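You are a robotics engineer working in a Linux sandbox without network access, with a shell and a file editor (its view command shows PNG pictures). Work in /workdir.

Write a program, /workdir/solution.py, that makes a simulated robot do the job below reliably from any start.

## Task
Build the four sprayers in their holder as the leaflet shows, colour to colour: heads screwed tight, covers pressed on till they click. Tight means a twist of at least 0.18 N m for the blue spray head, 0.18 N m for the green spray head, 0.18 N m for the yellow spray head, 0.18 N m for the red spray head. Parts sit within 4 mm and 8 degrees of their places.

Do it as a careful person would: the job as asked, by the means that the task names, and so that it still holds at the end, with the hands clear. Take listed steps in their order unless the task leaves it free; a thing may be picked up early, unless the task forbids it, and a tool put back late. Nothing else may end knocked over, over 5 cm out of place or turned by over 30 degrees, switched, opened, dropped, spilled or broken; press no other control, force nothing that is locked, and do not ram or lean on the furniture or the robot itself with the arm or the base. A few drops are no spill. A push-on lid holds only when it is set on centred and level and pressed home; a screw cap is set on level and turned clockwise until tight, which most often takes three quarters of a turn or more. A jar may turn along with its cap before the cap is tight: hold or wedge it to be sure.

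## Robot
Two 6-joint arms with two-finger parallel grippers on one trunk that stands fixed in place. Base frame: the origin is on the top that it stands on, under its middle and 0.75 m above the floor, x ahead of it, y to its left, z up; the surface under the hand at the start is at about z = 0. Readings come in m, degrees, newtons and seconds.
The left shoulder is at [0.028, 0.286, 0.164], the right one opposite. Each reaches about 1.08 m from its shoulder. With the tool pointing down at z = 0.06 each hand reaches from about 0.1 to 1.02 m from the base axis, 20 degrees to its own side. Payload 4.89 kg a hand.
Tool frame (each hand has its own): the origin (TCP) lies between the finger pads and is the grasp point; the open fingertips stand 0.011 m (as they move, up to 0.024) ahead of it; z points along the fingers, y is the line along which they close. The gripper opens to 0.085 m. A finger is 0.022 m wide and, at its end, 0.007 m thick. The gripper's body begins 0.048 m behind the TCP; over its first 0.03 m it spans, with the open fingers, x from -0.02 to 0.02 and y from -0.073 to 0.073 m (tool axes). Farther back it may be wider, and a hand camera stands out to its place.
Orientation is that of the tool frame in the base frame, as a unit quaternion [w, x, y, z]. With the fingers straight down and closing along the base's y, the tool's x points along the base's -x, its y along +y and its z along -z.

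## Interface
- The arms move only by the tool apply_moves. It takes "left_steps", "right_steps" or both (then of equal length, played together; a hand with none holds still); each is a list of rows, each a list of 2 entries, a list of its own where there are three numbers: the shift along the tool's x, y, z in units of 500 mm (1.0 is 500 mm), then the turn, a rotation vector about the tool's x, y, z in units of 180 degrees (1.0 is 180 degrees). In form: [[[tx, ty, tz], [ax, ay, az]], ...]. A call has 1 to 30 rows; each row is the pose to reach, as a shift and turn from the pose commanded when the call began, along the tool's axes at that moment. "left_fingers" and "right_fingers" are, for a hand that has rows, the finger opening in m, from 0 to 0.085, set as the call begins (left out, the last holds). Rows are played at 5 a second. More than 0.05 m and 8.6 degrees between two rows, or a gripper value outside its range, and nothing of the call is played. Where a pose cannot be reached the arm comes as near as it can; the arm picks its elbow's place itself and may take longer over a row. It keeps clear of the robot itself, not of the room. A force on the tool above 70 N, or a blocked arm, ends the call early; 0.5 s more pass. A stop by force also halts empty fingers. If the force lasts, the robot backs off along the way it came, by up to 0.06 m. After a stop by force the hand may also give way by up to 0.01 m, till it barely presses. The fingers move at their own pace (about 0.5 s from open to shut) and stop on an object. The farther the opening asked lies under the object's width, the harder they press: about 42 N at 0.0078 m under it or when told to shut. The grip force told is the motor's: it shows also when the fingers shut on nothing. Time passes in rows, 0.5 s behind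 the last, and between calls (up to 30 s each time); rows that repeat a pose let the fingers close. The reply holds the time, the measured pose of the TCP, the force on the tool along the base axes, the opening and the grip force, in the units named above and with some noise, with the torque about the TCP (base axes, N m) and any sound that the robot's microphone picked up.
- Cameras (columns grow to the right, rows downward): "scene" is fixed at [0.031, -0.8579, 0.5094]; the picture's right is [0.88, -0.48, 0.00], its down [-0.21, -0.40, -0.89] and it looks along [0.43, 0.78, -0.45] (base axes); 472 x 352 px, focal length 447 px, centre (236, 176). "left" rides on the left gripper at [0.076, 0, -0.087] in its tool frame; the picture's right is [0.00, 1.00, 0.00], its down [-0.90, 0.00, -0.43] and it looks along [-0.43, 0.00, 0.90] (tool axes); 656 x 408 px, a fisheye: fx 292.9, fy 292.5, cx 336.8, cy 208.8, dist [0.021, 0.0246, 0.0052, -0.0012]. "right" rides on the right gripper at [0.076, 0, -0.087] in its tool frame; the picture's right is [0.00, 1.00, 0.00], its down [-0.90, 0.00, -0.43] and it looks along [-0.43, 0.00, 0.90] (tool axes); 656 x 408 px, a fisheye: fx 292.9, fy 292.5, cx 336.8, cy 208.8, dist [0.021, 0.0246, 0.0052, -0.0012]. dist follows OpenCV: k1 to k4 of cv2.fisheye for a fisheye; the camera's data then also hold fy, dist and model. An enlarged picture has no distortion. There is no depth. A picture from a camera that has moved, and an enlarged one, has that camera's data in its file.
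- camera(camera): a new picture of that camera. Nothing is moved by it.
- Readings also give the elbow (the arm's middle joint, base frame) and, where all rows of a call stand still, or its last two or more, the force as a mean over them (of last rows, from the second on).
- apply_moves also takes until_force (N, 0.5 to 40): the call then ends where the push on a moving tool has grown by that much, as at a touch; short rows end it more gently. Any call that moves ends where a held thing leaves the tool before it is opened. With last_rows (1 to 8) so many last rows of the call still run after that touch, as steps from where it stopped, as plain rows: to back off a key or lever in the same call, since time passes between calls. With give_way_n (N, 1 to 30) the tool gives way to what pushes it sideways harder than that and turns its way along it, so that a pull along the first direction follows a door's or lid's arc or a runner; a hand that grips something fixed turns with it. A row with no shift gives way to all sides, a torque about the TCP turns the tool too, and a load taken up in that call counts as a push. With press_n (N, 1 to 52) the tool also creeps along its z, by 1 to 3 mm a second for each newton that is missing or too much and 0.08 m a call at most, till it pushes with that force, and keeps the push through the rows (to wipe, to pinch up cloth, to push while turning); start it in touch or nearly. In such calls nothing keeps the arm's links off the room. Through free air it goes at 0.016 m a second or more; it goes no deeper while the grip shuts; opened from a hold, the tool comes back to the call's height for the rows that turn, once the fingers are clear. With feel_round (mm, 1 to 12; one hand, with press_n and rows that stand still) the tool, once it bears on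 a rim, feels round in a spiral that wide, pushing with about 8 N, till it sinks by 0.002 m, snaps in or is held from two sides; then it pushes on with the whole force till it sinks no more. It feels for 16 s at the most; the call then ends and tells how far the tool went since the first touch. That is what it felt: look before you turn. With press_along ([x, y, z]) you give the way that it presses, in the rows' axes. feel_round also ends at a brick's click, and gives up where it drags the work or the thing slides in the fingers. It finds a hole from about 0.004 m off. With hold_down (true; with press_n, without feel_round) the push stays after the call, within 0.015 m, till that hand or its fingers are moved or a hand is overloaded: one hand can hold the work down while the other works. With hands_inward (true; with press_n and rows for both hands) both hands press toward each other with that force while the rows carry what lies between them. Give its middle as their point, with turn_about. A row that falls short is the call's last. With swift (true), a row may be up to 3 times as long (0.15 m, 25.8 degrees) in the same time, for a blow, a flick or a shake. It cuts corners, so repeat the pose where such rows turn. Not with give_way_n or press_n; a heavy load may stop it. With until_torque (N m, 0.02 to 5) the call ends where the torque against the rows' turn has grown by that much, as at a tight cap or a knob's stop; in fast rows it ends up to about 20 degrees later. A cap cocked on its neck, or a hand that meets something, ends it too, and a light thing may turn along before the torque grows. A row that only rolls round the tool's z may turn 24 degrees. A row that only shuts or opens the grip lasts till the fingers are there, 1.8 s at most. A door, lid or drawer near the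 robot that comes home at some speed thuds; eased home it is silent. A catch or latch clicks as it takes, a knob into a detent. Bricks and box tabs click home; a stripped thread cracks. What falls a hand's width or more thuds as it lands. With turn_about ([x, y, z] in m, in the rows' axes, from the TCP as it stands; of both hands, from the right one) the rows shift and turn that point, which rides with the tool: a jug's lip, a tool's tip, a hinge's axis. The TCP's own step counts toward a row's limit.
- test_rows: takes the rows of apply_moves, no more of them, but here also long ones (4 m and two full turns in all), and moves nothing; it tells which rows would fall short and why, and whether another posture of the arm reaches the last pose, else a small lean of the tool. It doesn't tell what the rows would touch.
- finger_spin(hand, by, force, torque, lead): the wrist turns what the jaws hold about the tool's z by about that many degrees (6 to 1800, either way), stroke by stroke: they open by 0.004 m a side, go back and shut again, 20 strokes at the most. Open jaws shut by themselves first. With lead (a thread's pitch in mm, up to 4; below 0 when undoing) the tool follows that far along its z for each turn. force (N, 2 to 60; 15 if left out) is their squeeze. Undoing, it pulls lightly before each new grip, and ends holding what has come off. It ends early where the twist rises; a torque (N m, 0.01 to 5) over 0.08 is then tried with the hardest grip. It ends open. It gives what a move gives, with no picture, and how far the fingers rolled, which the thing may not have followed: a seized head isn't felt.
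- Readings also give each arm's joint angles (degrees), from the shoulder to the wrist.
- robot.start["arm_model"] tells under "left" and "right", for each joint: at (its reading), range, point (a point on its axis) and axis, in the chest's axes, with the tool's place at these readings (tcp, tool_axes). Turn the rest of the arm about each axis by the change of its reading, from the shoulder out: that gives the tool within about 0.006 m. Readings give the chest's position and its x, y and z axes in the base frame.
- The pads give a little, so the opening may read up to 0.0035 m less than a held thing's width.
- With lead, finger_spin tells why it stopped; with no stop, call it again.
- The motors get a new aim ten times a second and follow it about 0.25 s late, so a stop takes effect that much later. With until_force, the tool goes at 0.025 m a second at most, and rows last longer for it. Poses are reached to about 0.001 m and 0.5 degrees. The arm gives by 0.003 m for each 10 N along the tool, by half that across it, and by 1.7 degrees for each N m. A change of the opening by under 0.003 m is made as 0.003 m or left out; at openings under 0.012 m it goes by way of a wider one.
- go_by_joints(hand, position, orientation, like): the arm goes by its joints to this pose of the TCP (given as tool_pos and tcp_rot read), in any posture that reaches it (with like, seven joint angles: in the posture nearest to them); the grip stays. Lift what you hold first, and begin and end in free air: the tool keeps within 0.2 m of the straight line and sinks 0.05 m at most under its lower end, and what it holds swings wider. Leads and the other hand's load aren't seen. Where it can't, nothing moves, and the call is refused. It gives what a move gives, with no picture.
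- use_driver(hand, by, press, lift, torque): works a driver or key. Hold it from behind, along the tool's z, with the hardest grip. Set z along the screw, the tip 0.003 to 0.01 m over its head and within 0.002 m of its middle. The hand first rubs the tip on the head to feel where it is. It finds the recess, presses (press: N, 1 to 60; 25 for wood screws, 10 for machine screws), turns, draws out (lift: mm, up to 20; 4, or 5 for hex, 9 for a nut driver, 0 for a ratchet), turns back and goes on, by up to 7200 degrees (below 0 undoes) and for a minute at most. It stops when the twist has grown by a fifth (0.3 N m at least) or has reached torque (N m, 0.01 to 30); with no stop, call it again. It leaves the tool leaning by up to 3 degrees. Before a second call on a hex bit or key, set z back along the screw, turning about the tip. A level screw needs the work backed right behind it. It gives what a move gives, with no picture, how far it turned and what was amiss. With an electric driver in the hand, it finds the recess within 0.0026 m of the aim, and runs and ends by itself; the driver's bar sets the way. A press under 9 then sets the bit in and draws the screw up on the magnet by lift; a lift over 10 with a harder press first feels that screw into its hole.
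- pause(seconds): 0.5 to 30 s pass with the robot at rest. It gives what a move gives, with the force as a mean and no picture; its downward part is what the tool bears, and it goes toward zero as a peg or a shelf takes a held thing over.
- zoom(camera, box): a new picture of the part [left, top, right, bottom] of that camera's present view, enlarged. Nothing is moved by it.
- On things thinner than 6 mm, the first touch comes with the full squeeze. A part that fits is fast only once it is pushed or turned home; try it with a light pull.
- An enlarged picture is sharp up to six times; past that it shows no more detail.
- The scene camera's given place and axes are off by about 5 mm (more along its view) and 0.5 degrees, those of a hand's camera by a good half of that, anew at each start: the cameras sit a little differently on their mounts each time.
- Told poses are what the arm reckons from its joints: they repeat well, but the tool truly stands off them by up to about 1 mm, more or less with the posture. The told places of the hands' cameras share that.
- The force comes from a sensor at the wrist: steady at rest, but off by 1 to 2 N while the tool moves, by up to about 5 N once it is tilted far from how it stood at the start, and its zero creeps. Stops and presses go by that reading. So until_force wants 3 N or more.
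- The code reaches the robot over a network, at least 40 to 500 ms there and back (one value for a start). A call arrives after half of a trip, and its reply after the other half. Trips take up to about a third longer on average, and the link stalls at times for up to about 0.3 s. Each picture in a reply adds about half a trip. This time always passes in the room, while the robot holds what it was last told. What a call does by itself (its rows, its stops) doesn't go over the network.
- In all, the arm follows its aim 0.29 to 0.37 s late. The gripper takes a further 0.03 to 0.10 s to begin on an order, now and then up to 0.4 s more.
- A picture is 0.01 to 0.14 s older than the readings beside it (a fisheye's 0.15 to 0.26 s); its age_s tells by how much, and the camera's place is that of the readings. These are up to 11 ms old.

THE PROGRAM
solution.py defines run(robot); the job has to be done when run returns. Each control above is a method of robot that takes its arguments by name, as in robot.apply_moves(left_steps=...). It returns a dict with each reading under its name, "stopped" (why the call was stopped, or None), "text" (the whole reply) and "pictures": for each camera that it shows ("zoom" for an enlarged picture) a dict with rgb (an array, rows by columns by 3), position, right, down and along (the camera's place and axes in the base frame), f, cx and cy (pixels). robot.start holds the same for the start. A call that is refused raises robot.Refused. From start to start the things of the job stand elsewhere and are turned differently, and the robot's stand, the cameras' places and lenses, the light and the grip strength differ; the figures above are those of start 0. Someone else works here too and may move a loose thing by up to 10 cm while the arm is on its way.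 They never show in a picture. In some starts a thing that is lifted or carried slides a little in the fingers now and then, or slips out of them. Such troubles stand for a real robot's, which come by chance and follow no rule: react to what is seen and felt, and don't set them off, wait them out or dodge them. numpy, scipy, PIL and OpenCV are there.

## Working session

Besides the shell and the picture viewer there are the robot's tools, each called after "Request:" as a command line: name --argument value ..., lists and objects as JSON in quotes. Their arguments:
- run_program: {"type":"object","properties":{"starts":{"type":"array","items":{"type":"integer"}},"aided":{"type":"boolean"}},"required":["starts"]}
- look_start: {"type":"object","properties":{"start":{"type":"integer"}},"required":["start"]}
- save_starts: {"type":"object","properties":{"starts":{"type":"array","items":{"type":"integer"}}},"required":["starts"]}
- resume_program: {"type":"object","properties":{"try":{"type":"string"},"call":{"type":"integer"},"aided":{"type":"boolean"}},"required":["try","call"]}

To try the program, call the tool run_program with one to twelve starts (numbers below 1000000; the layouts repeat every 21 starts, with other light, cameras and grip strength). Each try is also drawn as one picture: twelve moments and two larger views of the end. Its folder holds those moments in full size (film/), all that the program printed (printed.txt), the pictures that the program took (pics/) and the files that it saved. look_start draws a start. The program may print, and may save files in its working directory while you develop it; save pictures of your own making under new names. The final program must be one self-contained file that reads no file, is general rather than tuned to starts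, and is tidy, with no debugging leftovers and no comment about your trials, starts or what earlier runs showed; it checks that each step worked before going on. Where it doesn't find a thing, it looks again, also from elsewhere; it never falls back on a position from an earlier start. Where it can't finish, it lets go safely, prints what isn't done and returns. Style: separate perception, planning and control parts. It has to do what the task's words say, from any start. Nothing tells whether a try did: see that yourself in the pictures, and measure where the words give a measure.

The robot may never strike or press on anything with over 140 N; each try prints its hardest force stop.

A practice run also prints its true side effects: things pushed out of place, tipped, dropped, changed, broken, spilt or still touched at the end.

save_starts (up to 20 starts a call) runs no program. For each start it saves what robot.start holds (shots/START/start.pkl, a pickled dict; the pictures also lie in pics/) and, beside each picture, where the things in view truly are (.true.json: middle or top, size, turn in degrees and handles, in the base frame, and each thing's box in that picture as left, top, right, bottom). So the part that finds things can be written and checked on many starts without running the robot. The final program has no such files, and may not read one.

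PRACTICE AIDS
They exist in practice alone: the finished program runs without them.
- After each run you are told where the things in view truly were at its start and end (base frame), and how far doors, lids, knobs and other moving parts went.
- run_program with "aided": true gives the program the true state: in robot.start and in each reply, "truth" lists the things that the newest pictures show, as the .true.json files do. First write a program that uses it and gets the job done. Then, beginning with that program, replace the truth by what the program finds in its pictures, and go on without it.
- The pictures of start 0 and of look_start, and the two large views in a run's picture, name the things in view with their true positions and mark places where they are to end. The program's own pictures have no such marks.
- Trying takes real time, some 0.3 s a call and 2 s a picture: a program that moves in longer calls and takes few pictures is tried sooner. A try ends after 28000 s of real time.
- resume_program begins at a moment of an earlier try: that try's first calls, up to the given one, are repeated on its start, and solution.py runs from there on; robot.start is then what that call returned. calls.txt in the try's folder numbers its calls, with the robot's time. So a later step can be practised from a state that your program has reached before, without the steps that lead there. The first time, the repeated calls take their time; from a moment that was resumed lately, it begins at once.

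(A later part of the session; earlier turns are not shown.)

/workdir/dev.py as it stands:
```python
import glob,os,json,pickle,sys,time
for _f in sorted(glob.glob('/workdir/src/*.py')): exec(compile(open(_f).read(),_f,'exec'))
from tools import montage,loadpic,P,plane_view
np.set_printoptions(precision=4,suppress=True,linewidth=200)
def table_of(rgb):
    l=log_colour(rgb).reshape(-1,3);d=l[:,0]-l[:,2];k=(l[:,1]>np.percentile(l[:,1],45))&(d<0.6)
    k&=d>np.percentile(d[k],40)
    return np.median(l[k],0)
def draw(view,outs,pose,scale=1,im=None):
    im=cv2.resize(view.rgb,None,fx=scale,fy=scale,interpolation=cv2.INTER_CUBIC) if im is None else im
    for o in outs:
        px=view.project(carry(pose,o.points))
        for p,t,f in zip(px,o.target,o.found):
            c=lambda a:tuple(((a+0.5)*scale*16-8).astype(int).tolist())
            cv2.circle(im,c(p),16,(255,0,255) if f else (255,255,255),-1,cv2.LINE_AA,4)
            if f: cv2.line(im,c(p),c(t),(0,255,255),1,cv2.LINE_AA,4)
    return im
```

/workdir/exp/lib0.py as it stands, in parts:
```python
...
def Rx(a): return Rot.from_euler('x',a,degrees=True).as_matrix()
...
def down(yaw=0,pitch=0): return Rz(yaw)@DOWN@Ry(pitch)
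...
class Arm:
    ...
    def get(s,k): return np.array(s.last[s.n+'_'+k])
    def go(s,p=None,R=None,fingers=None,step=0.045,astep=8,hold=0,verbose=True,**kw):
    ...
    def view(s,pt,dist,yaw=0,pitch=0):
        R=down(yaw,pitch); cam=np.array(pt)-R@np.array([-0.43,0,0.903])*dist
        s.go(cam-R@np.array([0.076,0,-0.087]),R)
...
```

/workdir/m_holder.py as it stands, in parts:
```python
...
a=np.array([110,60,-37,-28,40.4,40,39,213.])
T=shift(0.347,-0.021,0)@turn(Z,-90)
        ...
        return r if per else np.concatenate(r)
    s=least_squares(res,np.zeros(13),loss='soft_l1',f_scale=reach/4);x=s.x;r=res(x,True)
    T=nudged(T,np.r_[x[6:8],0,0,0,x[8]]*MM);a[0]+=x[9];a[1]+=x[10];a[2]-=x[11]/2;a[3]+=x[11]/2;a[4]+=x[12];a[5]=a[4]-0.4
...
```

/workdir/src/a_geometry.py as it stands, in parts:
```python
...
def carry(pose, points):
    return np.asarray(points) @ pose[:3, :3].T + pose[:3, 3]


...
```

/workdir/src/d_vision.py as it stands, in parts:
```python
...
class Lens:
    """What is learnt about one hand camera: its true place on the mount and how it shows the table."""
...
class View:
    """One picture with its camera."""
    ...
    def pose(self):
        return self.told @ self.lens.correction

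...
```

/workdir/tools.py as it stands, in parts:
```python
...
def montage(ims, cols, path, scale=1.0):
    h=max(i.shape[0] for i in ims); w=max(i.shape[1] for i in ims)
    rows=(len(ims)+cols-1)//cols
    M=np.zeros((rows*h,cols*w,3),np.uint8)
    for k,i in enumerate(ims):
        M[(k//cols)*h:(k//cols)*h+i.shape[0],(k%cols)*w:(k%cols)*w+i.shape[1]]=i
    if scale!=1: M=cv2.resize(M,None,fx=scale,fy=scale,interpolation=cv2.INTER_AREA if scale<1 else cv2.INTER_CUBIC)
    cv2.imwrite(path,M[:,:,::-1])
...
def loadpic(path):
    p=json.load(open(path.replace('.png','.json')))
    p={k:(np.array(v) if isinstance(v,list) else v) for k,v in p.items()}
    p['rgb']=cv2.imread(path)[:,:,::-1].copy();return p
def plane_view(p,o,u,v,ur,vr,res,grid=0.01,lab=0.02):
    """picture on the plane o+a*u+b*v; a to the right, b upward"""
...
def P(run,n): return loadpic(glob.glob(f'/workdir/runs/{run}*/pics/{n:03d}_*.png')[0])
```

```bash
cd /workdir; grep -A14 -- "--- 18" tmp/truth.txt; grep -A14 -- "--- 17" tmp/truth.txt;grep -A14 -- "--- 4$" tmp/truth.txt; python3 m_holder.py | head -8; cat shots/18/pics/000_scene.true.json | head -c 1200
```

```text
--- 18
   blue label bottle [0.418, -0.046, 0.073] 124.0 0 [0.0, 0.146] 
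   blue neck ring [0.268, 0.04, 0.006] -135.0 0 [0.0, 0.011] 
   blue pump cover [0.253, 0.104, 0.008] 5.0 0 [0.0, 0.016] 
   blue spray head [0.43, 0.2, 0.029] -157.0 0 [0.0, 0.058] 
   dip tube [0.267, -0.33, 0.083] -90.0 1 [0.008, 0.159] 
   green label bottle [0.458, 0.11, 0.073] 53.0 0 [0.0, 0.146] 
   green neck ring [0.165, -0.339, 0.006] 13.0 0 [0.0, 0.011] 
   green pump cover [0.283, 0.419, 0.008] 75.0 0 [0.0, 0.016] 
   red label bottle [0.245, -0.151, 0.073] -99.0 0 [0.0, 0.146] 
   red neck ring [0.151, -0.166, 0.006] 35.0 0 [0.0, 0.011] 
   yellow label bottle [0.583, -0.37, 0.073] 162.0 0 [0.0, 0.146] 
   yellow neck ring [0.198, -0.272, 0.006] -158.0 0 [0.0, 0.011] 
   yellow spray head [0.17, 0.241, 0.029] -41.0 0 [0.0, 0.058] 
--- 19
--- 17
   blue label bottle [0.454, -0.078, 0.073] 172.0 0 [0.0, 0.146] 
   blue neck ring [0.266, -0.174, 0.006] 17.0 0 [0.0, 0.011] 
   blue pump cover [0.463, 0.098, 0.008] -177.0 0 [0.0, 0.016] 
   blue spray head [0.407, 0.401, 0.029] -160.0 0 [0.0, 0.058] 
   dip tube [0.267, -0.38, 0.083] -90.0 1 [0.008, 0.159] 
   green label bottle [0.145, 0.106, 0.073] -58.0 0 [0.0, 0.146] 
   green neck ring [0.475, -0.204, 0.006] -90.0 0 [0.0, 0.011] 
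   green pump cover [0.307, 0.323, 0.008] 171.0 0 [0.0, 0.016] 
   green spray head [0.149, 0.25, 0.029] -78.0 0 [0.0, 0.058] 
   red label bottle [0.411, -0.233, 0.073] 86.0 0 [0.0, 0.146] 
   red neck ring [0.261, -0.279, 0.006] -149.0 0 [0.0, 0.011] 
   yellow label bottle [0.4, -0.471, 0.073] -166.0 0 [0.0, 0.146] 
   yellow neck ring [0.231, -0.095, 0.006] -123.0 0 [0.0, 0.011] 
--- 18
--- 4
   blue label bottle [0.446, -0.218, 0.073] -88.0 0 [0.0, 0.146] 
   blue neck ring [0.099, 0.035, 0.006] 131.0 0 [0.0, 0.011] 
   blue pump cover [0.252, 0.051, 0.008] 33.0 0 [0.0, 0.016] 
   blue spray head [0.531, 0.401, 0.029] 12.0 0 [0.0, 0.058] 
   dip tube [0.267, -0.33, 0.083] -90.0 1 [0.008, 0.159] 
   green label bottle [0.46, -0.068, 0.073] 92.0 0 [0.0, 0.146] 
   green neck ring [0.165, -0.29, 0.006] -61.0 0 [0.0, 0.011] 
   green pump cover [0.435, 0.052, 0.008] 88.0 0 [0.0, 0.016] 
   green spray head [0.185, 0.282, 0.015] 99.0 100 [-0.006, 0.037] 
   red label bottle [0.566, -0.299, 0.073] 161.0 0 [0.0, 0.146] 
   red neck ring [0.235, -0.061, 0.006] -123.0 0 [0.0, 0.011] 
   yellow label bottle [0.352, -0.429, 0.073] 77.0 0 [0.0, 0.146] 
   yellow neck ring [0.162, -0.222, 0.006] 91.0 0 [0.0, 0.011] 
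--- 5
[165. 152. 132.]
0 [109.3616  59.8291 -37.0602 -27.9398  39.0367  38.6367  39.     213.    ] [ 0.3453 -0.0206  0.    ] -89.89226682621914 [ 2.4617 -1.1536  4.3268] [ 0.3591 -0.0925 -0.4741] 0.19871115202365439
1 [109.2889  59.7826 -37.0583 -27.9417  39.0651  38.6651  39.     213.    ] [ 0.3453 -0.0206  0.    ] -89.89391278941861 [ 2.4969 -1.2651  4.5102] [ 0.3422 -0.0934 -0.4759] 0.17889004405249206
2 [109.2747  59.7808 -37.0579 -27.9421  39.038   38.638   39.     213.    ] [ 0.3454 -0.0206  0.    ] -89.87928267227278 [ 2.465  -1.2765  4.6221] [ 0.3421 -0.0892 -0.4911] 0.1768134633839123
3 [109.2573  59.7796 -37.0584 -27.9416  38.9925  38.5925  39.     213.    ] [ 0.3454 -0.0206  0.    ] -89.87479070298681 [ 2.4435 -1.2731  4.7469] [ 0.3458 -0.086  -0.4969] 0.17450776475382426
4 [109.2444  59.777  -37.059  -27.941   38.9764  38.5764  39.     213.    ] [ 0.3454 -0.0206  0.    ] -89.87614629247226 [ 2.4449 -1.2731  4.815 ] [ 0.3474 -0.0859 -0.4958] 0.16937337588804638
5 [109.2294  59.7762 -37.0605 -27.9395  38.957   38.557   39.     213.    ] [ 0.3454 -0.0205  0.    ] -89.87488015625104 [ 2.4481 -1.2703  4.8895] [ 0.3497 -0.0857 -0.4975] 0.16376250182803903
6 [109.1841  59.7407 -37.0591 -27.9409  38.9562  38.5562  39.     213.    ] [ 0.3454 -0.0205  0.    ] -89.88307973831722 [ 2.4548 -1.2771  5.0733] [ 0.3487 -0.0868 -0.4898] 0.161322954912334
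{"time_s": 0.0, "things": [{"name": "blue label bottle", "centre": [0.418, -0.046, 0.073], "size": [0.056, 0.044, 0.146], "yaw": 124.0, "tilt": 0, "foot_top_z": [0.0, 0.146], "box": [237, 119, 259, 167]}, {"name": "blue neck ring", "centre": [0.268, 0.04, 0.006], "size": [0.042, 0.04, 0.011], "yaw": -135.0, "tilt": 0, "foot_top_z": [0.0, 0.011], "box": [184, 153, 198, 164]}, {"name": "dip tube", "centre": [0.267, -0.33, 0.083], "size": [0.026, 0.026, 0.151], "yaw": -90.0, "tilt": 1, "foot_top_z": [0.008, 0.159], "box": [240, 197, 251, 228]}, {"name": "green label bottle", "centre": [0.458, 0.11, 0.073], "size": [0.056, 0.044, 0.146], "yaw": 53.0, "tilt": 0, "foot_top_z": [0.0, 0.146], "box": [229, 90, 245, 136]}, {"name": "green neck ring", "centre": [0.165, -0.339, 0.006], "size": [0.042, 0.04, 0.011], "yaw": 13.0, "tilt": 0, "foot_top_z": [0.0, 0.011], "box": [203, 250, 218, 266]}, {"name": "dip tube", "centre": [0.335, -0.33, 0.083], "size": [0.026, 0.026, 0.151], "yaw": -93.0, "tilt": 1, "foot_top_z": [0.008, 0.159], "box": [266, 188, 277, 219]}, {"name": "yellow label bottle", "centre": [0.583, -0.37, 0.073], "size": [0.056, 0.044, 0.146], "yaw": 162.0, "tilt": 0, "foot_top_z"
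```

View /workdir/runs/007_start18/film.png

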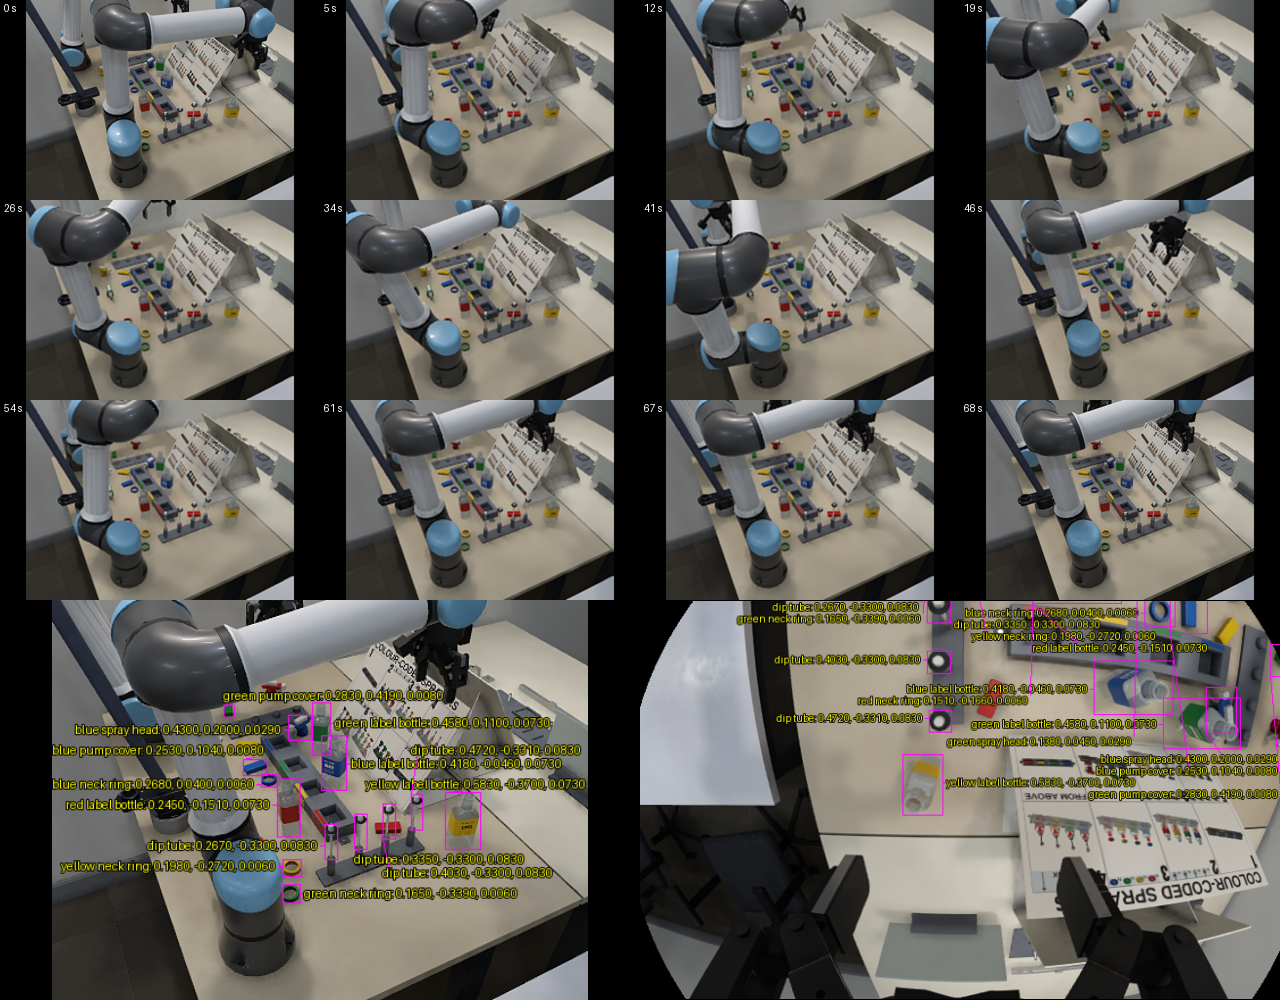

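```bash
cd /workdir; sed -i "s/s=least_squares(res,np.zeros(13),loss='soft_l1',f_scale=reach\/4)/s=least_squares(res,np.zeros(13),loss='soft_l1',f_scale=reach\/4,diff_step=None,x_scale='jac',jac=lambda x:np.array([(res(x+e*1e-2)-res(x-e*1e-2))\/2e-2 for e in np.eye(13)]).T)/" m_holder.py; python3 m_holder.py
cat > t.py <<'E'
from dev import *
lens=Lens();lens.correction,T=pickle.load(open('tmp/cal18.pkl','rb'))
def pv(v,o,u,w,ur,vr,res,**k):
    p=dict(rgb=v.rgb,position=v.pose[:3,3],right=v.pose[:3,0],down=v.pose[:3,1],along=v.pose[:3,2],f=v.focal[0],cx=v.middle[0],cy=v.middle[1])
    return plane_view(p,o,u,w,ur,vr,res,**k)
ims=[]
for n in (5,9,14,23):
    v=View(P('007',n),lens)
    ims.append(pv(v,carry(T,[-0.0545,0,0.039]),T[:3,0],T[:3,1],(-0.045,0.045),(-0.045,0.045),0.0001,grid=0.005,lab=0.01))
montage(ims,2,'tmp/a.png')
E
python3 t.py
```

```text
[165. 152. 132.]
0 [109.3616  59.8291 -37.0602 -27.9398  39.0367  38.6367  39.     213.    ] [ 0.3453 -0.0206  0.    ] -89.89226659048946 [ 2.4617 -1.1536  4.3268] [ 0.3591 -0.0925 -0.4741] 0.19871058365321553
1 [109.289   59.7827 -37.0583 -27.9417  39.0651  38.6651  39.     213.    ] [ 0.3453 -0.0206  0.    ] -89.89396065476572 [ 2.4969 -1.2651  4.5097] [ 0.3422 -0.0934 -0.4759] 0.17889387795807812
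2 [109.2746  59.7807 -37.0579 -27.9421  39.038   38.638   39.     213.    ] [ 0.3454 -0.0206  0.    ] -89.87922255086877 [ 2.4649 -1.2765  4.6221] [ 0.3421 -0.0892 -0.4912] 0.17679701604229167
3 [109.2572  59.7796 -37.0584 -27.9416  38.9924  38.5924  39.     213.    ] [ 0.3454 -0.0206  0.    ] -89.8746554011299 [ 2.4435 -1.2731  4.7478] [ 0.3458 -0.086  -0.497 ] 0.17452247476321983
4 [109.2444  59.7772 -37.059  -27.941   38.9764  38.5764  39.     213.    ] [ 0.3454 -0.0206  0.    ] -89.87603906875988 [ 2.4449 -1.273   4.815 ] [ 0.3474 -0.0859 -0.4959] 0.1693592608925592
5 [109.2292  59.7761 -37.0605 -27.9395  38.957   38.557   39.     213.    ] [ 0.3454 -0.0205  0.    ] -89.87496861385573 [ 2.4482 -1.2703  4.8907] [ 0.3497 -0.0858 -0.4975] 0.1638744559663557
6 [109.1842  59.7407 -37.0591 -27.9409  38.9562  38.5562  39.     213.    ] [ 0.3454 -0.0205  0.    ] -89.88317441347468 [ 2.4548 -1.2771  5.0733] [ 0.3487 -0.0868 -0.4897] 0.16106791352976685
3 77 0.826 [-0.18 -0.86] 0.085
5 77 0.03 [-0.15  0.01] 0.024
6 75 0.088 [-0.04  0.09] 0.035
8 74 0.199 [-0.14 -0.22] 0.18
9 74 0.051 [ 0.12 -0.05] 0.043
10 70 0.142 [0.14 0.03] 0.132
13 78 0.207 [-0.03  0.22] 0.122
14 77 0.106 [-0.15 -0.13] 0.076
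15 77 0.423 [-0.3  -0.42] 0.047
17 78 0.371 [0.61 0.33] 0.189
18 80 0.075 [0.28 0.09] 0.086
19 78 0.031 [-0.15  0.04] 0.045
22 69 0.118 [-0.43  0.03] 0.108
23 62 0.046 [-0.08  0.02] 0.036
24 78 0.091 [-0.06 -0.09] 0.054
26 74 0.256 [0.32 0.22] 0.185
27 73 0.134 [ 0.12 -0.09] 0.096
28 75 0.215 [ 0.05 -0.28] 0.096
31 77 0.157 [ 1.09 -0.1 ] 0.112
32 81 0.151 [0.34 0.13] 0.104
33 83 0.082 [0.45 0.09] 0.08
35 74 0.161 [-0.43 -0.07] 0.17
36 79 0.083 [-0.46  0.07] 0.08
37 77 0.082 [0.02 0.04] 0.104
40 78 0.264 [-0.19  0.22] 0.093
41 80 0.404 [0.33 0.41] 0.057
42 74 0.301 [0.2 0.3] 0.06
44 78 0.282 [-0.39 -0.26] 0.163
45 85 0.143 [ 0.2  -0.15] 0.071
46 78 0.211 [ 0.18 -0.19] 0.093
49 60 0.414 [ 0.05 -0.5 ] 0.189
50 79 0.176 [-0.44  0.2 ] 0.101
51 58 0.226 [0.06 0.16] 0.223
```

View /workdir/tmp/a.png

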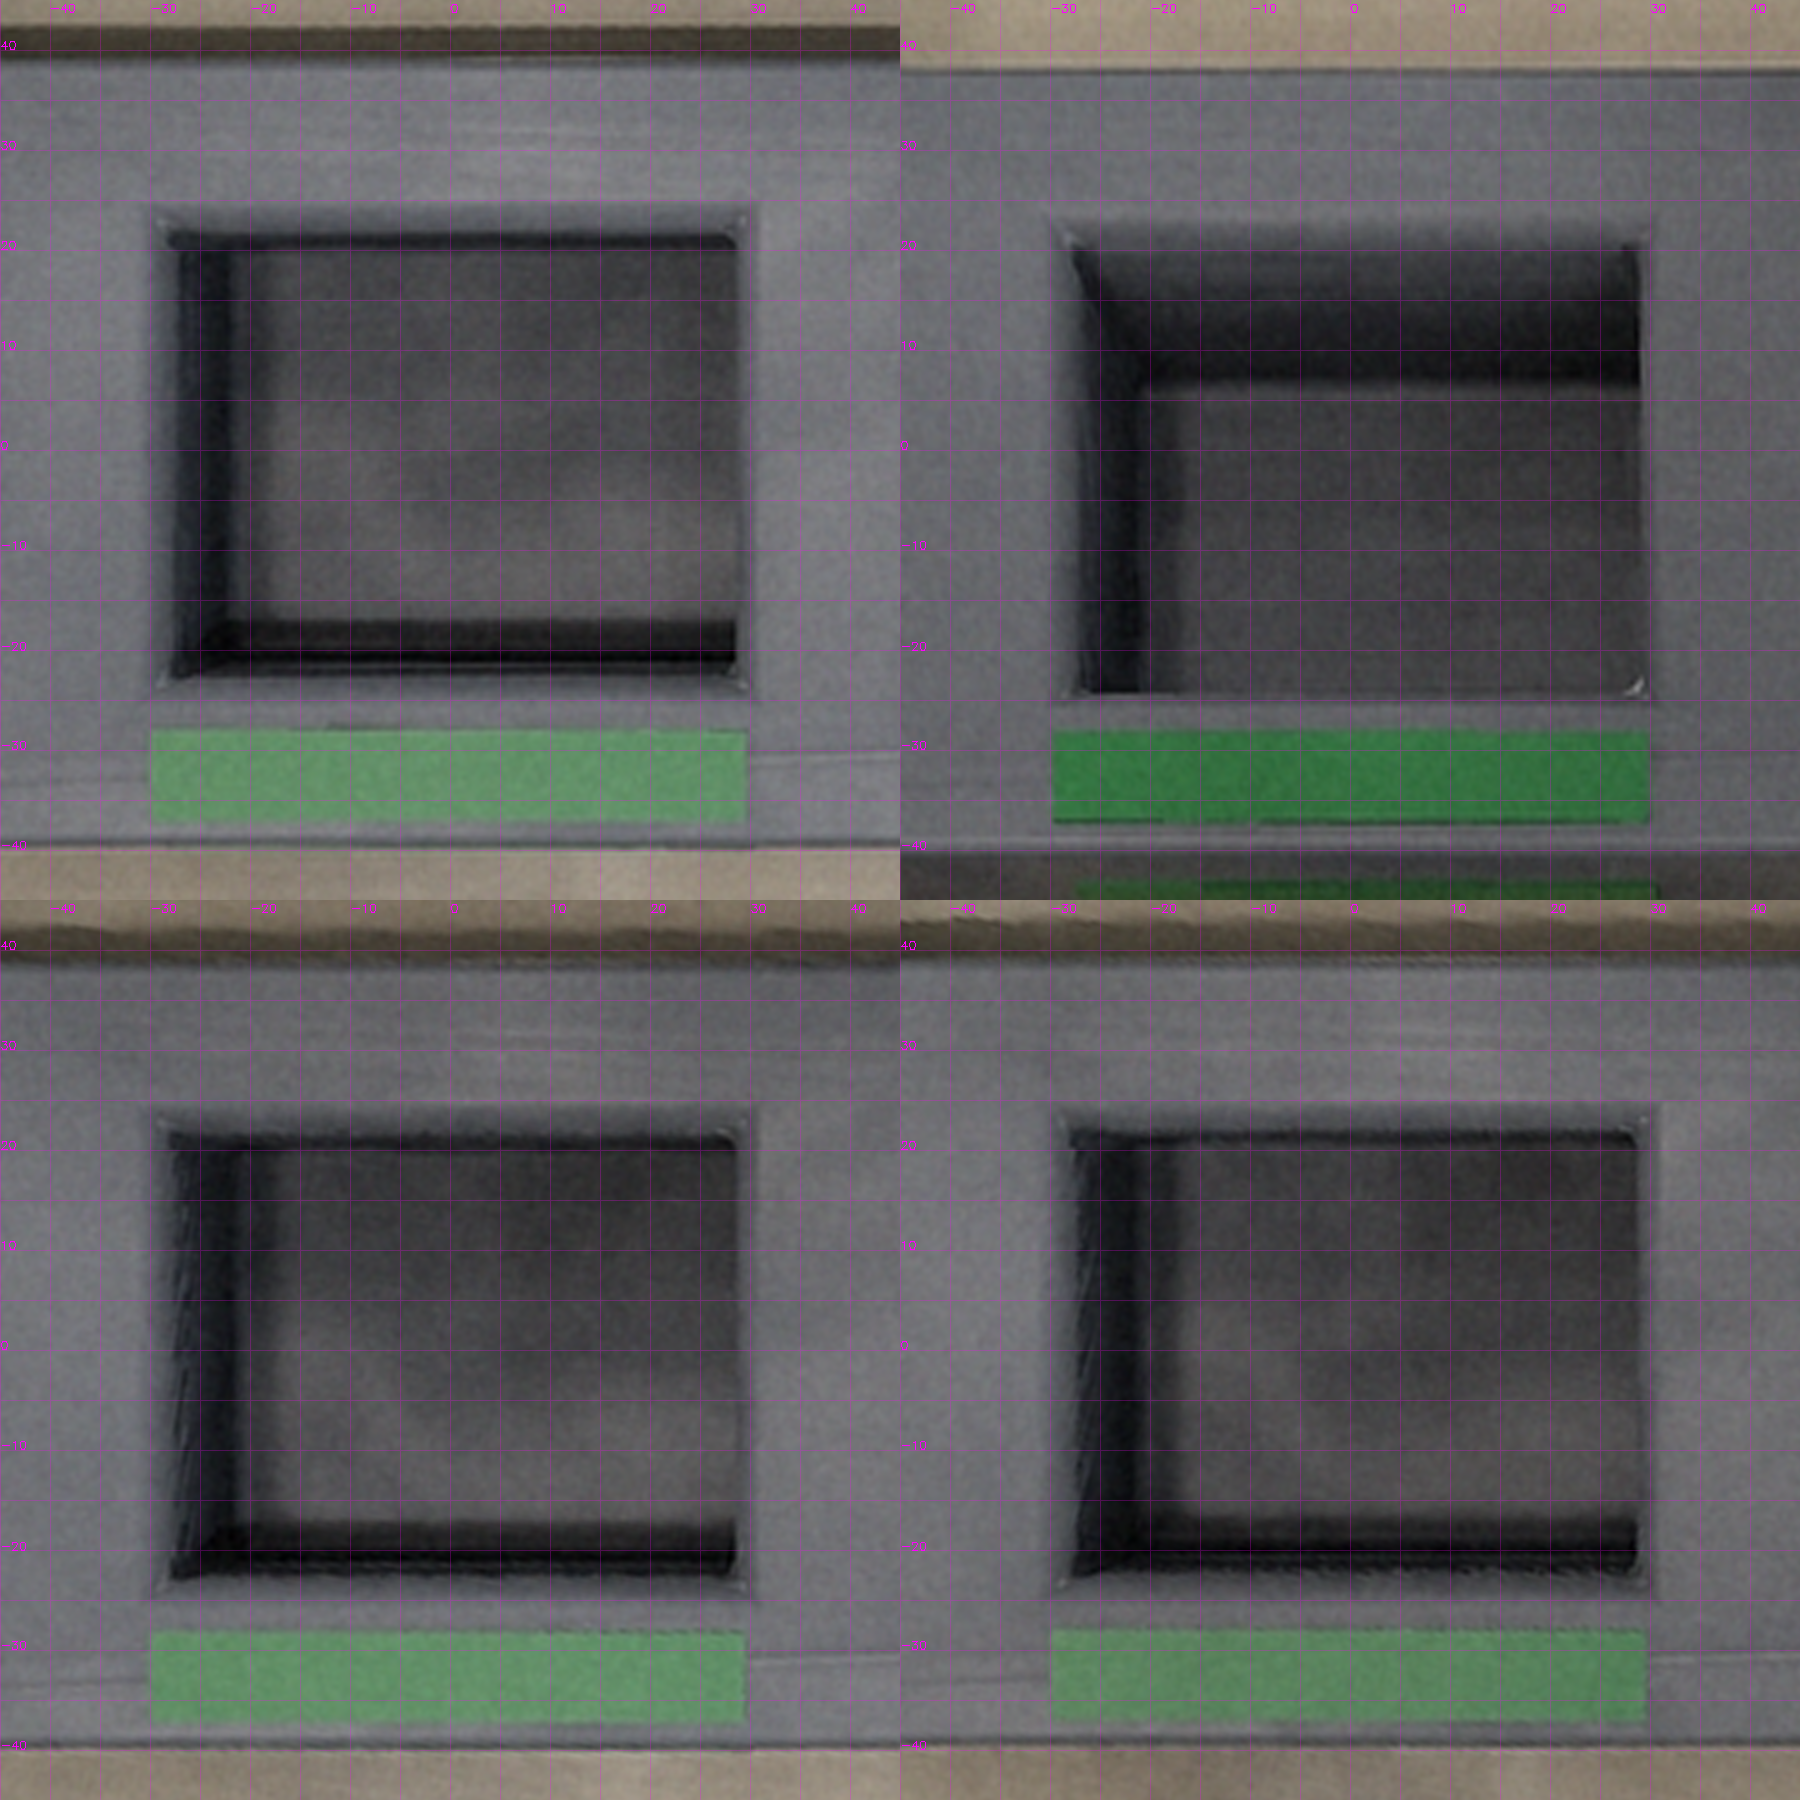

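```bash
cd /workdir; cat > exp/lib1.py <<'E'
def zoom(s,u=336.8,v=208.8,k=4):
    w=656/k/2;h=408/k/2
    return s.r.zoom(camera=s.n,box=[u-w,v-h,u+w,v+h])['pictures']['zoom']
Arm.zoom=zoom
def say(s,tag=''):
    p,R=s.pose()
    print(tag,s.n[0],'t',s.last['time_s'],'p',p,'yaw %.1f'%np.degrees(np.arctan2(-R[0,1],R[1,1])),'F',s.get('force'),'T',s.get('ft_torque'),'w',s.get('gripper_width'),s.get('grasp_force'),'q7',s.get('joint angles')[6],s.last['stopped'],[l for l in s.last['text'].split('\n') if not l.startswith(('left_','right_','chest','time_s'))])
Arm.say=say
def truth(rep,*words):
    for t in rep.get('truth',[]):
        if all(w in t['name'] for w in words): print('   TRUTH',{k:v for k,v in t.items() if k!='box'})
def up(a,z): a.go([a.p[0],a.p[1],z])
E
cat > exp/e5.py <<'E'
def run(robot):
    L=Arm(robot,'left');R=Arm(robot,'right')
    S=np.array([0.48,0.05,0.40]);PK=np.array([0.3449,0.143,0])
    def show(dz,ks,yaws=(0,90),under=False):
        for y in yaws:
            L.go(S+[0,0,dz],down(y),hold=2)
            for k in ks: R.zoom_at(S,k)
            L.zoom(336.8,250,2.2)
        if under:
            L.go(S+[0,0.6*dz,0.7*dz],Rx(-48)@down(0),hold=2);R.zoom_at(S,6);L.go(S+[0,0,dz],down(0))
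    R.go([0.5,-0.3,0.42]);R.view(S,0.27,90,-64.5)
    # bottle
    L.go([0.418,-0.046,0.3],down(-56),fingers=0.07);L.go([0.418,-0.046,0.105],until_force=5);L.go(fingers=0,hold=3);up(L,0.33)
    show(0.032,(3,6),(-90,0))
    L.go(S+[0,0,-0.015],down(0),hold=2);R.zoom_at(S,6)
    L.go(PK+[0,0,0.3],down(-90));L.go(PK+[0,0,0.152]);L.go(PK+[0,0,0.1],until_force=8);L.go(fingers=0.06,hold=2);up(L,0.3)
    truth(robot.camera(camera='left'),'blue','bottle')
    # ring
    L.go([0.268,0.04,0.3],down(0),fingers=0.055);up(L,0.06);L.go([0.268,0.04,0.0255],until_force=5);L.go(fingers=0,hold=3);up(L,0.3)
    show(0.018,(6,),(90,),True)
    L.go(PK+[0,0,0.3],down(0));up(L,0.18);L.zoom(336.8,250,2.2);L.go(PK+[0,0,0.13],until_force=4);L.go(fingers=0.055,hold=2);up(L,0.3)
    truth(robot.camera(camera='left'),'blue','ring')
    L.go([0.45,0.3,0.42])
    R.go([0.45,-0.25,0.42],down(0));R.go([0.403,-0.33,0.25],fingers=0.04);R.zoom(336.8,250,3);R.go([0.403,-0.33,0.174],until_force=4);R.go(fingers=0,hold=3);R.zoom(336.8,250,3);up(R,0.36)
    R.go(PK+[0,0,0.36]);R.zoom(336.8,208,3);R.go(PK+[0,0,0.22]);R.go(PK+[0,0,0.17],until_force=4);R.go(fingers=0.04,hold=2);up(R,0.36)
    truth(robot.camera(camera='right'),'tube')
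    R.go([0.45,-0.2,0.42]);R.view(S,0.27,90,-64.5)
    # head
    a=np.radians(-157);H=np.array([0.43,0.2,0])-0.011*np.array([np.cos(a),np.sin(a),0])
    L.go(H+[0,0,0.3],down(23),fingers=0.045);L.zoom(336.8,150,3);up(L,0.1);L.go(H+[0,0,0.057],until_force=5);L.go(fingers=0,hold=3);up(L,0.3)
    show(0.028,(6,),(0,90,-90),True)
E
cat exp/lib0.py exp/lib1.py exp/e5.py > solution.py
```

```text
(no output)
```

Request:
run_program --starts '[18]' --aided true

```text
start 18: the program ran to its end; ended at 141 s after 75 calls; force stops 0; side effects: sp head blue is still touched; picture: runs/008_start18/film.png
truly, at the start (base frame, m): blue label bottle middle [0.418, -0.046, 0.073], turned 124.0 degrees; blue neck ring middle [0.268, 0.04, 0.006], turned -135.0 degrees; dip tube middle [0.267, -0.33, 0.083], turned -90.0 degrees; green label bottle middle [0.458, 0.11, 0.073], turned 53.0 degrees; green neck ring middle [0.165, -0.339, 0.006], turned 13.0 degrees; dip tube middle [0.335, -0.33, 0.083], turned -93.0 degrees; yellow label bottle middle [0.583, -0.37, 0.073], turned 162.0 degrees; yellow neck ring middle [0.198, -0.272, 0.006], turned -158.0 degrees; dip tube middle [0.403, -0.33, 0.083], turned -90.0 degrees; red label bottle middle [0.245, -0.151, 0.073], turned -99.0 degrees; red neck ring middle [0.151, -0.166, 0.006], turned 35.0 degrees; dip tube middle [0.472, -0.331, 0.083], turned -90.0 degrees; blue spray head middle [0.43, 0.2, 0.029], turned -157.0 degrees; blue pump cover middle [0.253, 0.104, 0.008], turned 5.0 degrees; green pump cover middle [0.283, 0.419, 0.008], turned 75.0 degrees; yellow spray head middle [0.17, 0.241, 0.029], turned -41.0 degrees
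truly, at the end (base frame, m): blue label bottle middle [0.345, 0.144, 0.079], turned 90.0 degrees; blue neck ring middle [0.346, 0.143, 0.128], turned -135.0 degrees; dip tube middle [0.267, -0.33, 0.083], turned -90.0 degrees; green label bottle middle [0.458, 0.11, 0.073], turned 53.0 degrees; green neck ring middle [0.165, -0.339, 0.006], turned 13.0 degrees; dip tube middle [0.335, -0.33, 0.083], turned -93.0 degrees; yellow label bottle middle [0.583, -0.37, 0.073], turned 162.0 degrees; yellow neck ring middle [0.198, -0.272, 0.006], turned -158.0 degrees; dip tube middle [0.346, 0.144, 0.091], turned -90.0 degrees; red label bottle middle [0.245, -0.151, 0.073], turned -99.0 degrees; red neck ring middle [0.151, -0.166, 0.006], turned 35.0 degrees; dip tube middle [0.472, -0.331, 0.083], turned -90.0 degrees; blue spray head middle [0.47, 0.049, 0.399], turned 180.0 degrees; blue pump cover middle [0.253, 0.104, 0.008], turned 5.0 degrees; green spray head middle [0.138, 0.045, 0.029], turned -99.0 degrees; green pump cover middle [0.283, 0.419, 0.008], turned 75.0 degrees
aw': -93.0, 'tilt': 1, 'foot_top_z': [0.008, 0.159]}
   TRUTH {'name': 'dip tube', 'centre': [0.346, 0.144, 0.091], 'size': [0.026, 0.026, 0.151], 'yaw': -90.0, 'tilt': 0, 'foot_top_z': [0.016, 0.167]}
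   TRUTH {'name': 'dip tube', 'centre': [0.472, -0.331, 0.083], 'size': [0.026, 0.026, 0.151], 'yaw': -90.0, 'tilt': 0, 'foot_top_z': [0.008, 0.159]}
 r t 105.9 p [ 0.4493 -0.1999  0.421 ] yaw -0.1 F [0.2 0.4 0.5] T [-0.08  0.04  0.  ] w 0.0403 0.1 q7 11.9 None ["right joints allow a turn about the tool's z of: [160.0, -180.0]"]
 r t 109.6 p [ 0.4797 -0.1087  0.4323] yaw 89.5 F [ 1.2  0.8 -0.3] T [0.02 0.07 0.12] w 0.0403 0.0 q7 -101.9 None ["right joints allow a turn about the tool's z of: [270.0, -70.0]"]
 l t 111.3 p [0.4407 0.2039 0.299 ] yaw 23.0 F [0.1 0.1 0.8] T [-0.04  0.03  0.02] w 0.0453 0.1 q7 35.0 None ["left joints allow a turn about the tool's z of: [210.0, -140.0]"]
 l t 113.5 p [0.4399 0.2048 0.0994] yaw 23.0 F [ 0.7 -0.1  0.7] T [0.01 0.11 0.02] w 0.0453 0.0 q7 34.8 None ["left joints allow a turn about the tool's z of: [210.0, -140.0]"]
 l t 116.2 p [0.4402 0.2048 0.0567] yaw 23.0 F [ 0.6 -0.1  0.5] T [0.   0.08 0.01] w 0.0453 0.1 q7 34.8 None ["left joints allow a turn about the tool's z of: [210.0, -140.0]"]
 l t 118.0 p [0.4402 0.2048 0.0572] yaw 23.0 F [0.2 0.3 2.2] T [-0.05  0.03 -0.01] w 0.0248 38.9 q7 34.8 None ["left joints allow a turn about the tool's z of: [210.0, -140.0]"]
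 l t 120.1 p [0.4405 0.2045 0.2989] yaw 23.0 F [ 0.4  0.1 -0.1] T [-0.01  0.06 -0.01] w 0.0248 38.7 q7 34.8 None ["left joints allow a turn about the tool's z of: [210.0, -140.0]"]
 l t 122.4 p [0.4816 0.0491 0.427 ] yaw -0.1 F [0.4 0.4 0.1] T [-0.06  0.08  0.  ] w 0.0248 39.3 q7 27.4 None ["left joints allow a turn about the tool's z of: [200.0, -140.0]"]
 l t 126.9 p [0.4818 0.0491 0.4268] yaw 89.8 F [ 0.5  0.  -0.1] T [-0.01  0.09  0.  ] w 0.0248 38.4 q7 117.4 None ["left joints allow a turn about the tool's z of: [290.0, -50.0]"]
 l t 133.5 p [0.4816 0.0489 0.4268] yaw -90.0 F [0.1 0.1 0. ] T [-0.03  0.04  0.  ] w 0.0248 38.9 q7 -62.4 None ["left joints allow a turn about the tool's z of: [110.0, -230.0]"]
 l t 138.1 p [0.4811 0.0665 0.4187] yaw 0.1 F [1.2 0.3 1.4] T [ 0.12  0.1  -0.09] w 0.0248 38.8 q7 7.7 None ["left joints allow a turn about the tool's z of: [180.0, -160.0]"]
 l t 140.8 p [0.4815 0.049  0.4271] yaw 0.0 F [ 0.3  0.  -0.1] T [-0.01  0.06  0.  ] w 0.0248 38.9 q7 27.5 None ["left joints allow a turn about the tool's z of: [200.0, -140.0]"]
```

```bash
cd /workdir; sed -e 's/\["[a-z]* joints allow.*\]"\]//' runs/008_start18/printed.txt | cut -c1-220 | head -48; cat runs/008_start18/calls.txt | cut -c1-100 | tail -12; python3 -c "
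from tools import *
fs=sorted(glob.glob('runs/008_start18/pics/*.png'))[3:]
ims=[]
for f in fs:
    i=loadpic(f)['rgb'];cv2.putText(i,f[-13:],(5,30),0,1,(255,0,255),2);ims.append(i)
montage(ims,6,'tmp/a.png',0.5)"
```

```text
 r t 1.6 p [ 0.5001 -0.3001  0.4197] yaw -0.0 F [0.6 0.  0.4] T [0.   0.09 0.  ] w 0.0853 0.2 q7 -1.7 None 
 r t 5.3 p [ 0.4806 -0.1087  0.4322] yaw 89.8 F [ 1.2  0.5 -0.4] T [0.07 0.07 0.12] w 0.0853 0.1 q7 -102.7 None 
 l t 7.6 p [ 0.4177 -0.0463  0.2999] yaw -56.1 F [0.3 0.  0.4] T [-0.01  0.05  0.01] w 0.0704 0.1 q7 -16.8 None 
 l t 16.3 p [ 0.418  -0.0463  0.105 ] yaw -55.9 F [-0.4  0.4 -0.1] T [-0.08 -0.06  0.01] w 0.0704 0.1 q7 -16.7 None 
 l t 18.4 p [ 0.418  -0.0464  0.1058] yaw -55.9 F [0.  0.8 2.5] T [-0.07  0.07  0.01] w 0.0409 38.8 q7 -16.8 None 
 l t 20.5 p [ 0.4171 -0.0454  0.3301] yaw -56.1 F [-0.5  2.6 -1.2] T [-0.22  0.   -0.01] w 0.0409 38.6 q7 -16.8 None 
 l t 22.8 p [0.4804 0.0495 0.4322] yaw -90.0 F [ 0.1  0.1 -0.5] T [-0.02  0.01 -0.02] w 0.0409 38.3 q7 -62.4 None 
 l t 27.6 p [0.4806 0.0499 0.4318] yaw -0.1 F [ 0.4  0.2 -0.3] T [-0.04  0.05 -0.01] w 0.0409 38.9 q7 27.3 None 
 l t 30.4 p [0.4799 0.0503 0.3847] yaw -0.2 F [ 0.2 -0.1  0. ] T [0.01 0.03 0.01] w 0.0409 38.2 q7 27.3 None 
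 l t 34.0 p [0.3449 0.1432 0.3001] yaw -90.0 F [ 0.8 -0.2 -0.4] T [ 0.03  0.12 -0.01] w 0.0409 38.2 q7 -65.5 None 
 l t 35.7 p [0.345  0.1432 0.1523] yaw -90.0 F [0.1 0.  0.4] T [-0.02  0.01 -0.01] w 0.0409 38.5 q7 -65.6 None 
 l t 38.5 p [0.3453 0.1434 0.1118] yaw -90.0 F [0.9 1.2 1.4] T [0.05 0.14 0.  ] w 0.0409 37.6 q7 -65.5 stopped in row 2 (left hand): the force on the tool changed by as much as was asked; the commanded pose now lies on t
 l t 40.2 p [0.3452 0.1434 0.1118] yaw -90.0 F [0.9 0.  0.2] T [0.   0.12 0.  ] w 0.0601 0.0 q7 -65.5 None 
 l t 42.1 p [0.3455 0.1433 0.2998] yaw -90.0 F [0.3 0.1 0. ] T [-0.02  0.04 -0.01] w 0.0601 0.1 q7 -65.5 None 
   TRUTH {'name': 'blue label bottle', 'centre': [0.345, 0.144, 0.079], 'size': [0.056, 0.044, 0.146], 'yaw': 90.0, 'tilt': 0, 'foot_top_z': [0.006, 0.152]}
 l t 45.8 p [0.2681 0.0397 0.3003] yaw -0.0 F [0.6 0.4 0.5] T [-0.07  0.1  -0.02] w 0.0549 0.0 q7 43.3 None 
 l t 47.9 p [0.2676 0.0394 0.0606] yaw -0.1 F [0.5 0.3 0.3] T [-0.07  0.07 -0.01] w 0.0549 0.0 q7 43.2 None 
 l t 50.2 p [0.2674 0.0396 0.0257] yaw -0.1 F [0.1 0.4 0.6] T [-0.07  0.01  0.  ] w 0.0549 0.0 q7 43.3 None 
 l t 52.1 p [0.2674 0.0396 0.0259] yaw -0.1 F [0.2 0.2 0.4] T [-0.03  0.02  0.  ] w 0.0415 39.0 q7 43.3 None 
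 l t 54.4 p [0.2676 0.04   0.3009] yaw -0.1 F [0.4 0.1 0.3] T [-0.02  0.05 -0.02] w 0.0415 39.0 q7 43.2 None 
 l t 58.1 p [0.4799 0.0502 0.4178] yaw 89.8 F [-0.2  0.1 -0.1] T [-0.03 -0.02 -0.01] w 0.0415 38.6 q7 117.3 None 
 l t 62.7 p [0.4803 0.0608 0.4128] yaw 0.2 F [1.3 0.7 1.8] T [ 0.11  0.1  -0.08] w 0.0415 38.6 q7 9.3 None 
 l t 65.3 p [0.4802 0.0498 0.4186] yaw 0.1 F [0.3 0.3 0. ] T [-0.07  0.04  0.  ] w 0.0415 38.6 q7 27.7 None 
 l t 67.3 p [0.3449 0.1431 0.3001] yaw 0.2 F [0.2 0.3 0.4] T [-0.04  0.04  0.  ] w 0.0415 38.6 q7 24.6 None 
 l t 68.8 p [0.3446 0.1431 0.1803] yaw 0.1 F [ 0.3 -0.1  0.1] T [0.   0.03 0.  ] w 0.0415 38.1 q7 24.6 None 
 l t 71.6 p [0.3454 0.1429 0.1481] yaw 0.1 F [ 0.2 -0.1  1.1] T [0.02 0.02 0.02] w 0.0415 38.4 q7 24.6 stopped in row 2 (left hand): the force on the tool changed by as much as was asked; the commanded pose now lies on t
 l t 73.3 p [0.3446 0.143  0.1481] yaw 0.1 F [ 0.3 -0.4  0.3] T [0.06 0.05 0.02] w 0.0552 0.0 q7 24.6 None 
 l t 75.0 p [0.3454 0.1429 0.2999] yaw 0.1 F [ 0.6 -0.5 -0.2] T [0.08 0.08 0.  ] w 0.0552 0.1 q7 24.6 None 
   TRUTH {'name': 'blue neck ring', 'centre': [0.346, 0.143, 0.128], 'size': [0.042, 0.04, 0.011], 'yaw': -135.0, 'tilt': 0, 'foot_top_z': [0.122, 0.133]}
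 l t 77.2 p [0.4511 0.2997 0.4197] yaw 0.1 F [0.2 0.  0.4] T [0.   0.02 0.  ] w 0.0552 0.1 q7 -2.0 None 
 r t 81.0 p [ 0.4497 -0.2501  0.4212] yaw -0.0 F [0.2 0.6 0.3] T [-0.08  0.06 -0.01] w 0.0853 0.1 q7 5.1 None 
 r t 82.8 p [ 0.4022 -0.3292  0.2504] yaw -0.1 F [ 0.4 -0.1  0.3] T [0.01 0.06 0.02] w 0.0403 0.0 q7 -7.5 None 
 r t 87.2 p [ 0.4019 -0.3294  0.1748] yaw -0.1 F [ 0.4 -0.1  0.6] T [0.01 0.05 0.01] w 0.0403 0.1 q7 -7.4 None 
 r t 89.1 p [ 0.4019 -0.3294  0.1748] yaw -0.1 F [ 0.2 -0.1  0.5] T [0.01 0.02 0.01] w 0.0121 38.7 q7 -7.4 None 
 r t 91.3 p [ 0.402  -0.3296  0.3604] yaw -0.1 F [ 0.4  0.2 -0.1] T [-0.01  0.06  0.01] w 0.0121 38.8 q7 -7.5 None 
 r t 94.6 p [0.3453 0.1436 0.3615] yaw -0.1 F [0.7 0.  0.1] T [0.   0.09 0.01] w 0.0121 38.4 q7 50.9 None 
 r t 96.6 p [0.3453 0.1442 0.2214] yaw -0.1 F [0.7 0.4 0.4] T [-0.06  0.09  0.03] w 0.0121 38.6 q7 50.9 None 
 r t 99.4 p [0.3454 0.1443 0.1823] yaw -0.1 F [0.4 0.2 0.5] T [-0.04  0.05  0.01] w 0.0121 38.6 q7 50.9 stopped in row 2 (right hand): the force on the tool changed by as much as was asked; the commanded pose now lies on
 r t 101.1 p [0.3454 0.1444 0.1828] yaw -0.1 F [0.3 0.1 0.5] T [-0.03  0.05  0.  ] w 0.0403 0.1 q7 50.9 None 
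 r t 102.8 p [0.3453 0.1442 0.3605] yaw -0.1 F [ 0.2 -0.1  0.1] T [0.01 0.03 0.  ] w 0.0403 0.0 q7 50.9 None 
   TRUTH {'name': 'dip tube', 'centre': [0.267, -0.33, 0.083], 'size': [0.026, 0.026, 0.151], 'yaw': -90.0, 'tilt': 1, 'foot_top_z': [0.008, 0.159]}
   TRUTH {'name': 'dip tube', 'centre': [0.335, -0.33, 0.083], 'size': [0.026, 0.026, 0.151], 'yaw': -93.0, 'tilt': 1, 'foot_top_z': [0.008, 0.159]}
   TRUTH {'name': 'dip tube', 'centre': [0.346, 0.144, 0.091], 'size': [0.026, 0.026, 0.151], 'yaw': -90.0, 'tilt': 0, 'foot_top_z': [0.016, 0.167]}
   TRUTH {'name': 'dip tube', 'centre': [0.472, -0.331, 0.083], 'size': [0.026, 0.026, 0.151], 'yaw': -90.0, 'tilt': 0, 'foot_top_z': [0.008, 0.159]}
 r t 105.9 p [ 0.4493 -0.1999  0.421 ] yaw -0.1 F [0.2 0.4 0.5] T [-0.08  0.04  0.  ] w 0.0403 0.1 q7 11.9 None 
 r t 109.6 p [ 0.4797 -0.1087  0.4323] yaw 89.5 F [ 1.2  0.8 -0.3] T [0.02 0.07 0.12] w 0.0403 0.0 q7 -101.9 None 
 l t 111.3 p [0.4407 0.2039 0.299 ] yaw 23.0 F [0.1 0.1 0.8] T [-0.04  0.03  0.02] w 0.0453 0.1 q7 35.0 None 
 l t 113.5 p [0.4399 0.2048 0.0994] yaw 23.0 F [ 0.7 -0.1  0.7] T [0.01 0.11 0.02] w 0.0453 0.0 q7 34.8 None 
64 122.4 s apply_moves
65 122.7 s zoom
66 123.0 s zoom
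67 126.9 s apply_moves
68 127.1 s zoom
69 127.5 s zoom
70 133.5 s apply_moves
71 133.7 s zoom
72 134.1 s zoom
73 138.1 s apply_moves
74 138.3 s zoom
75 140.8 s apply_moves
```

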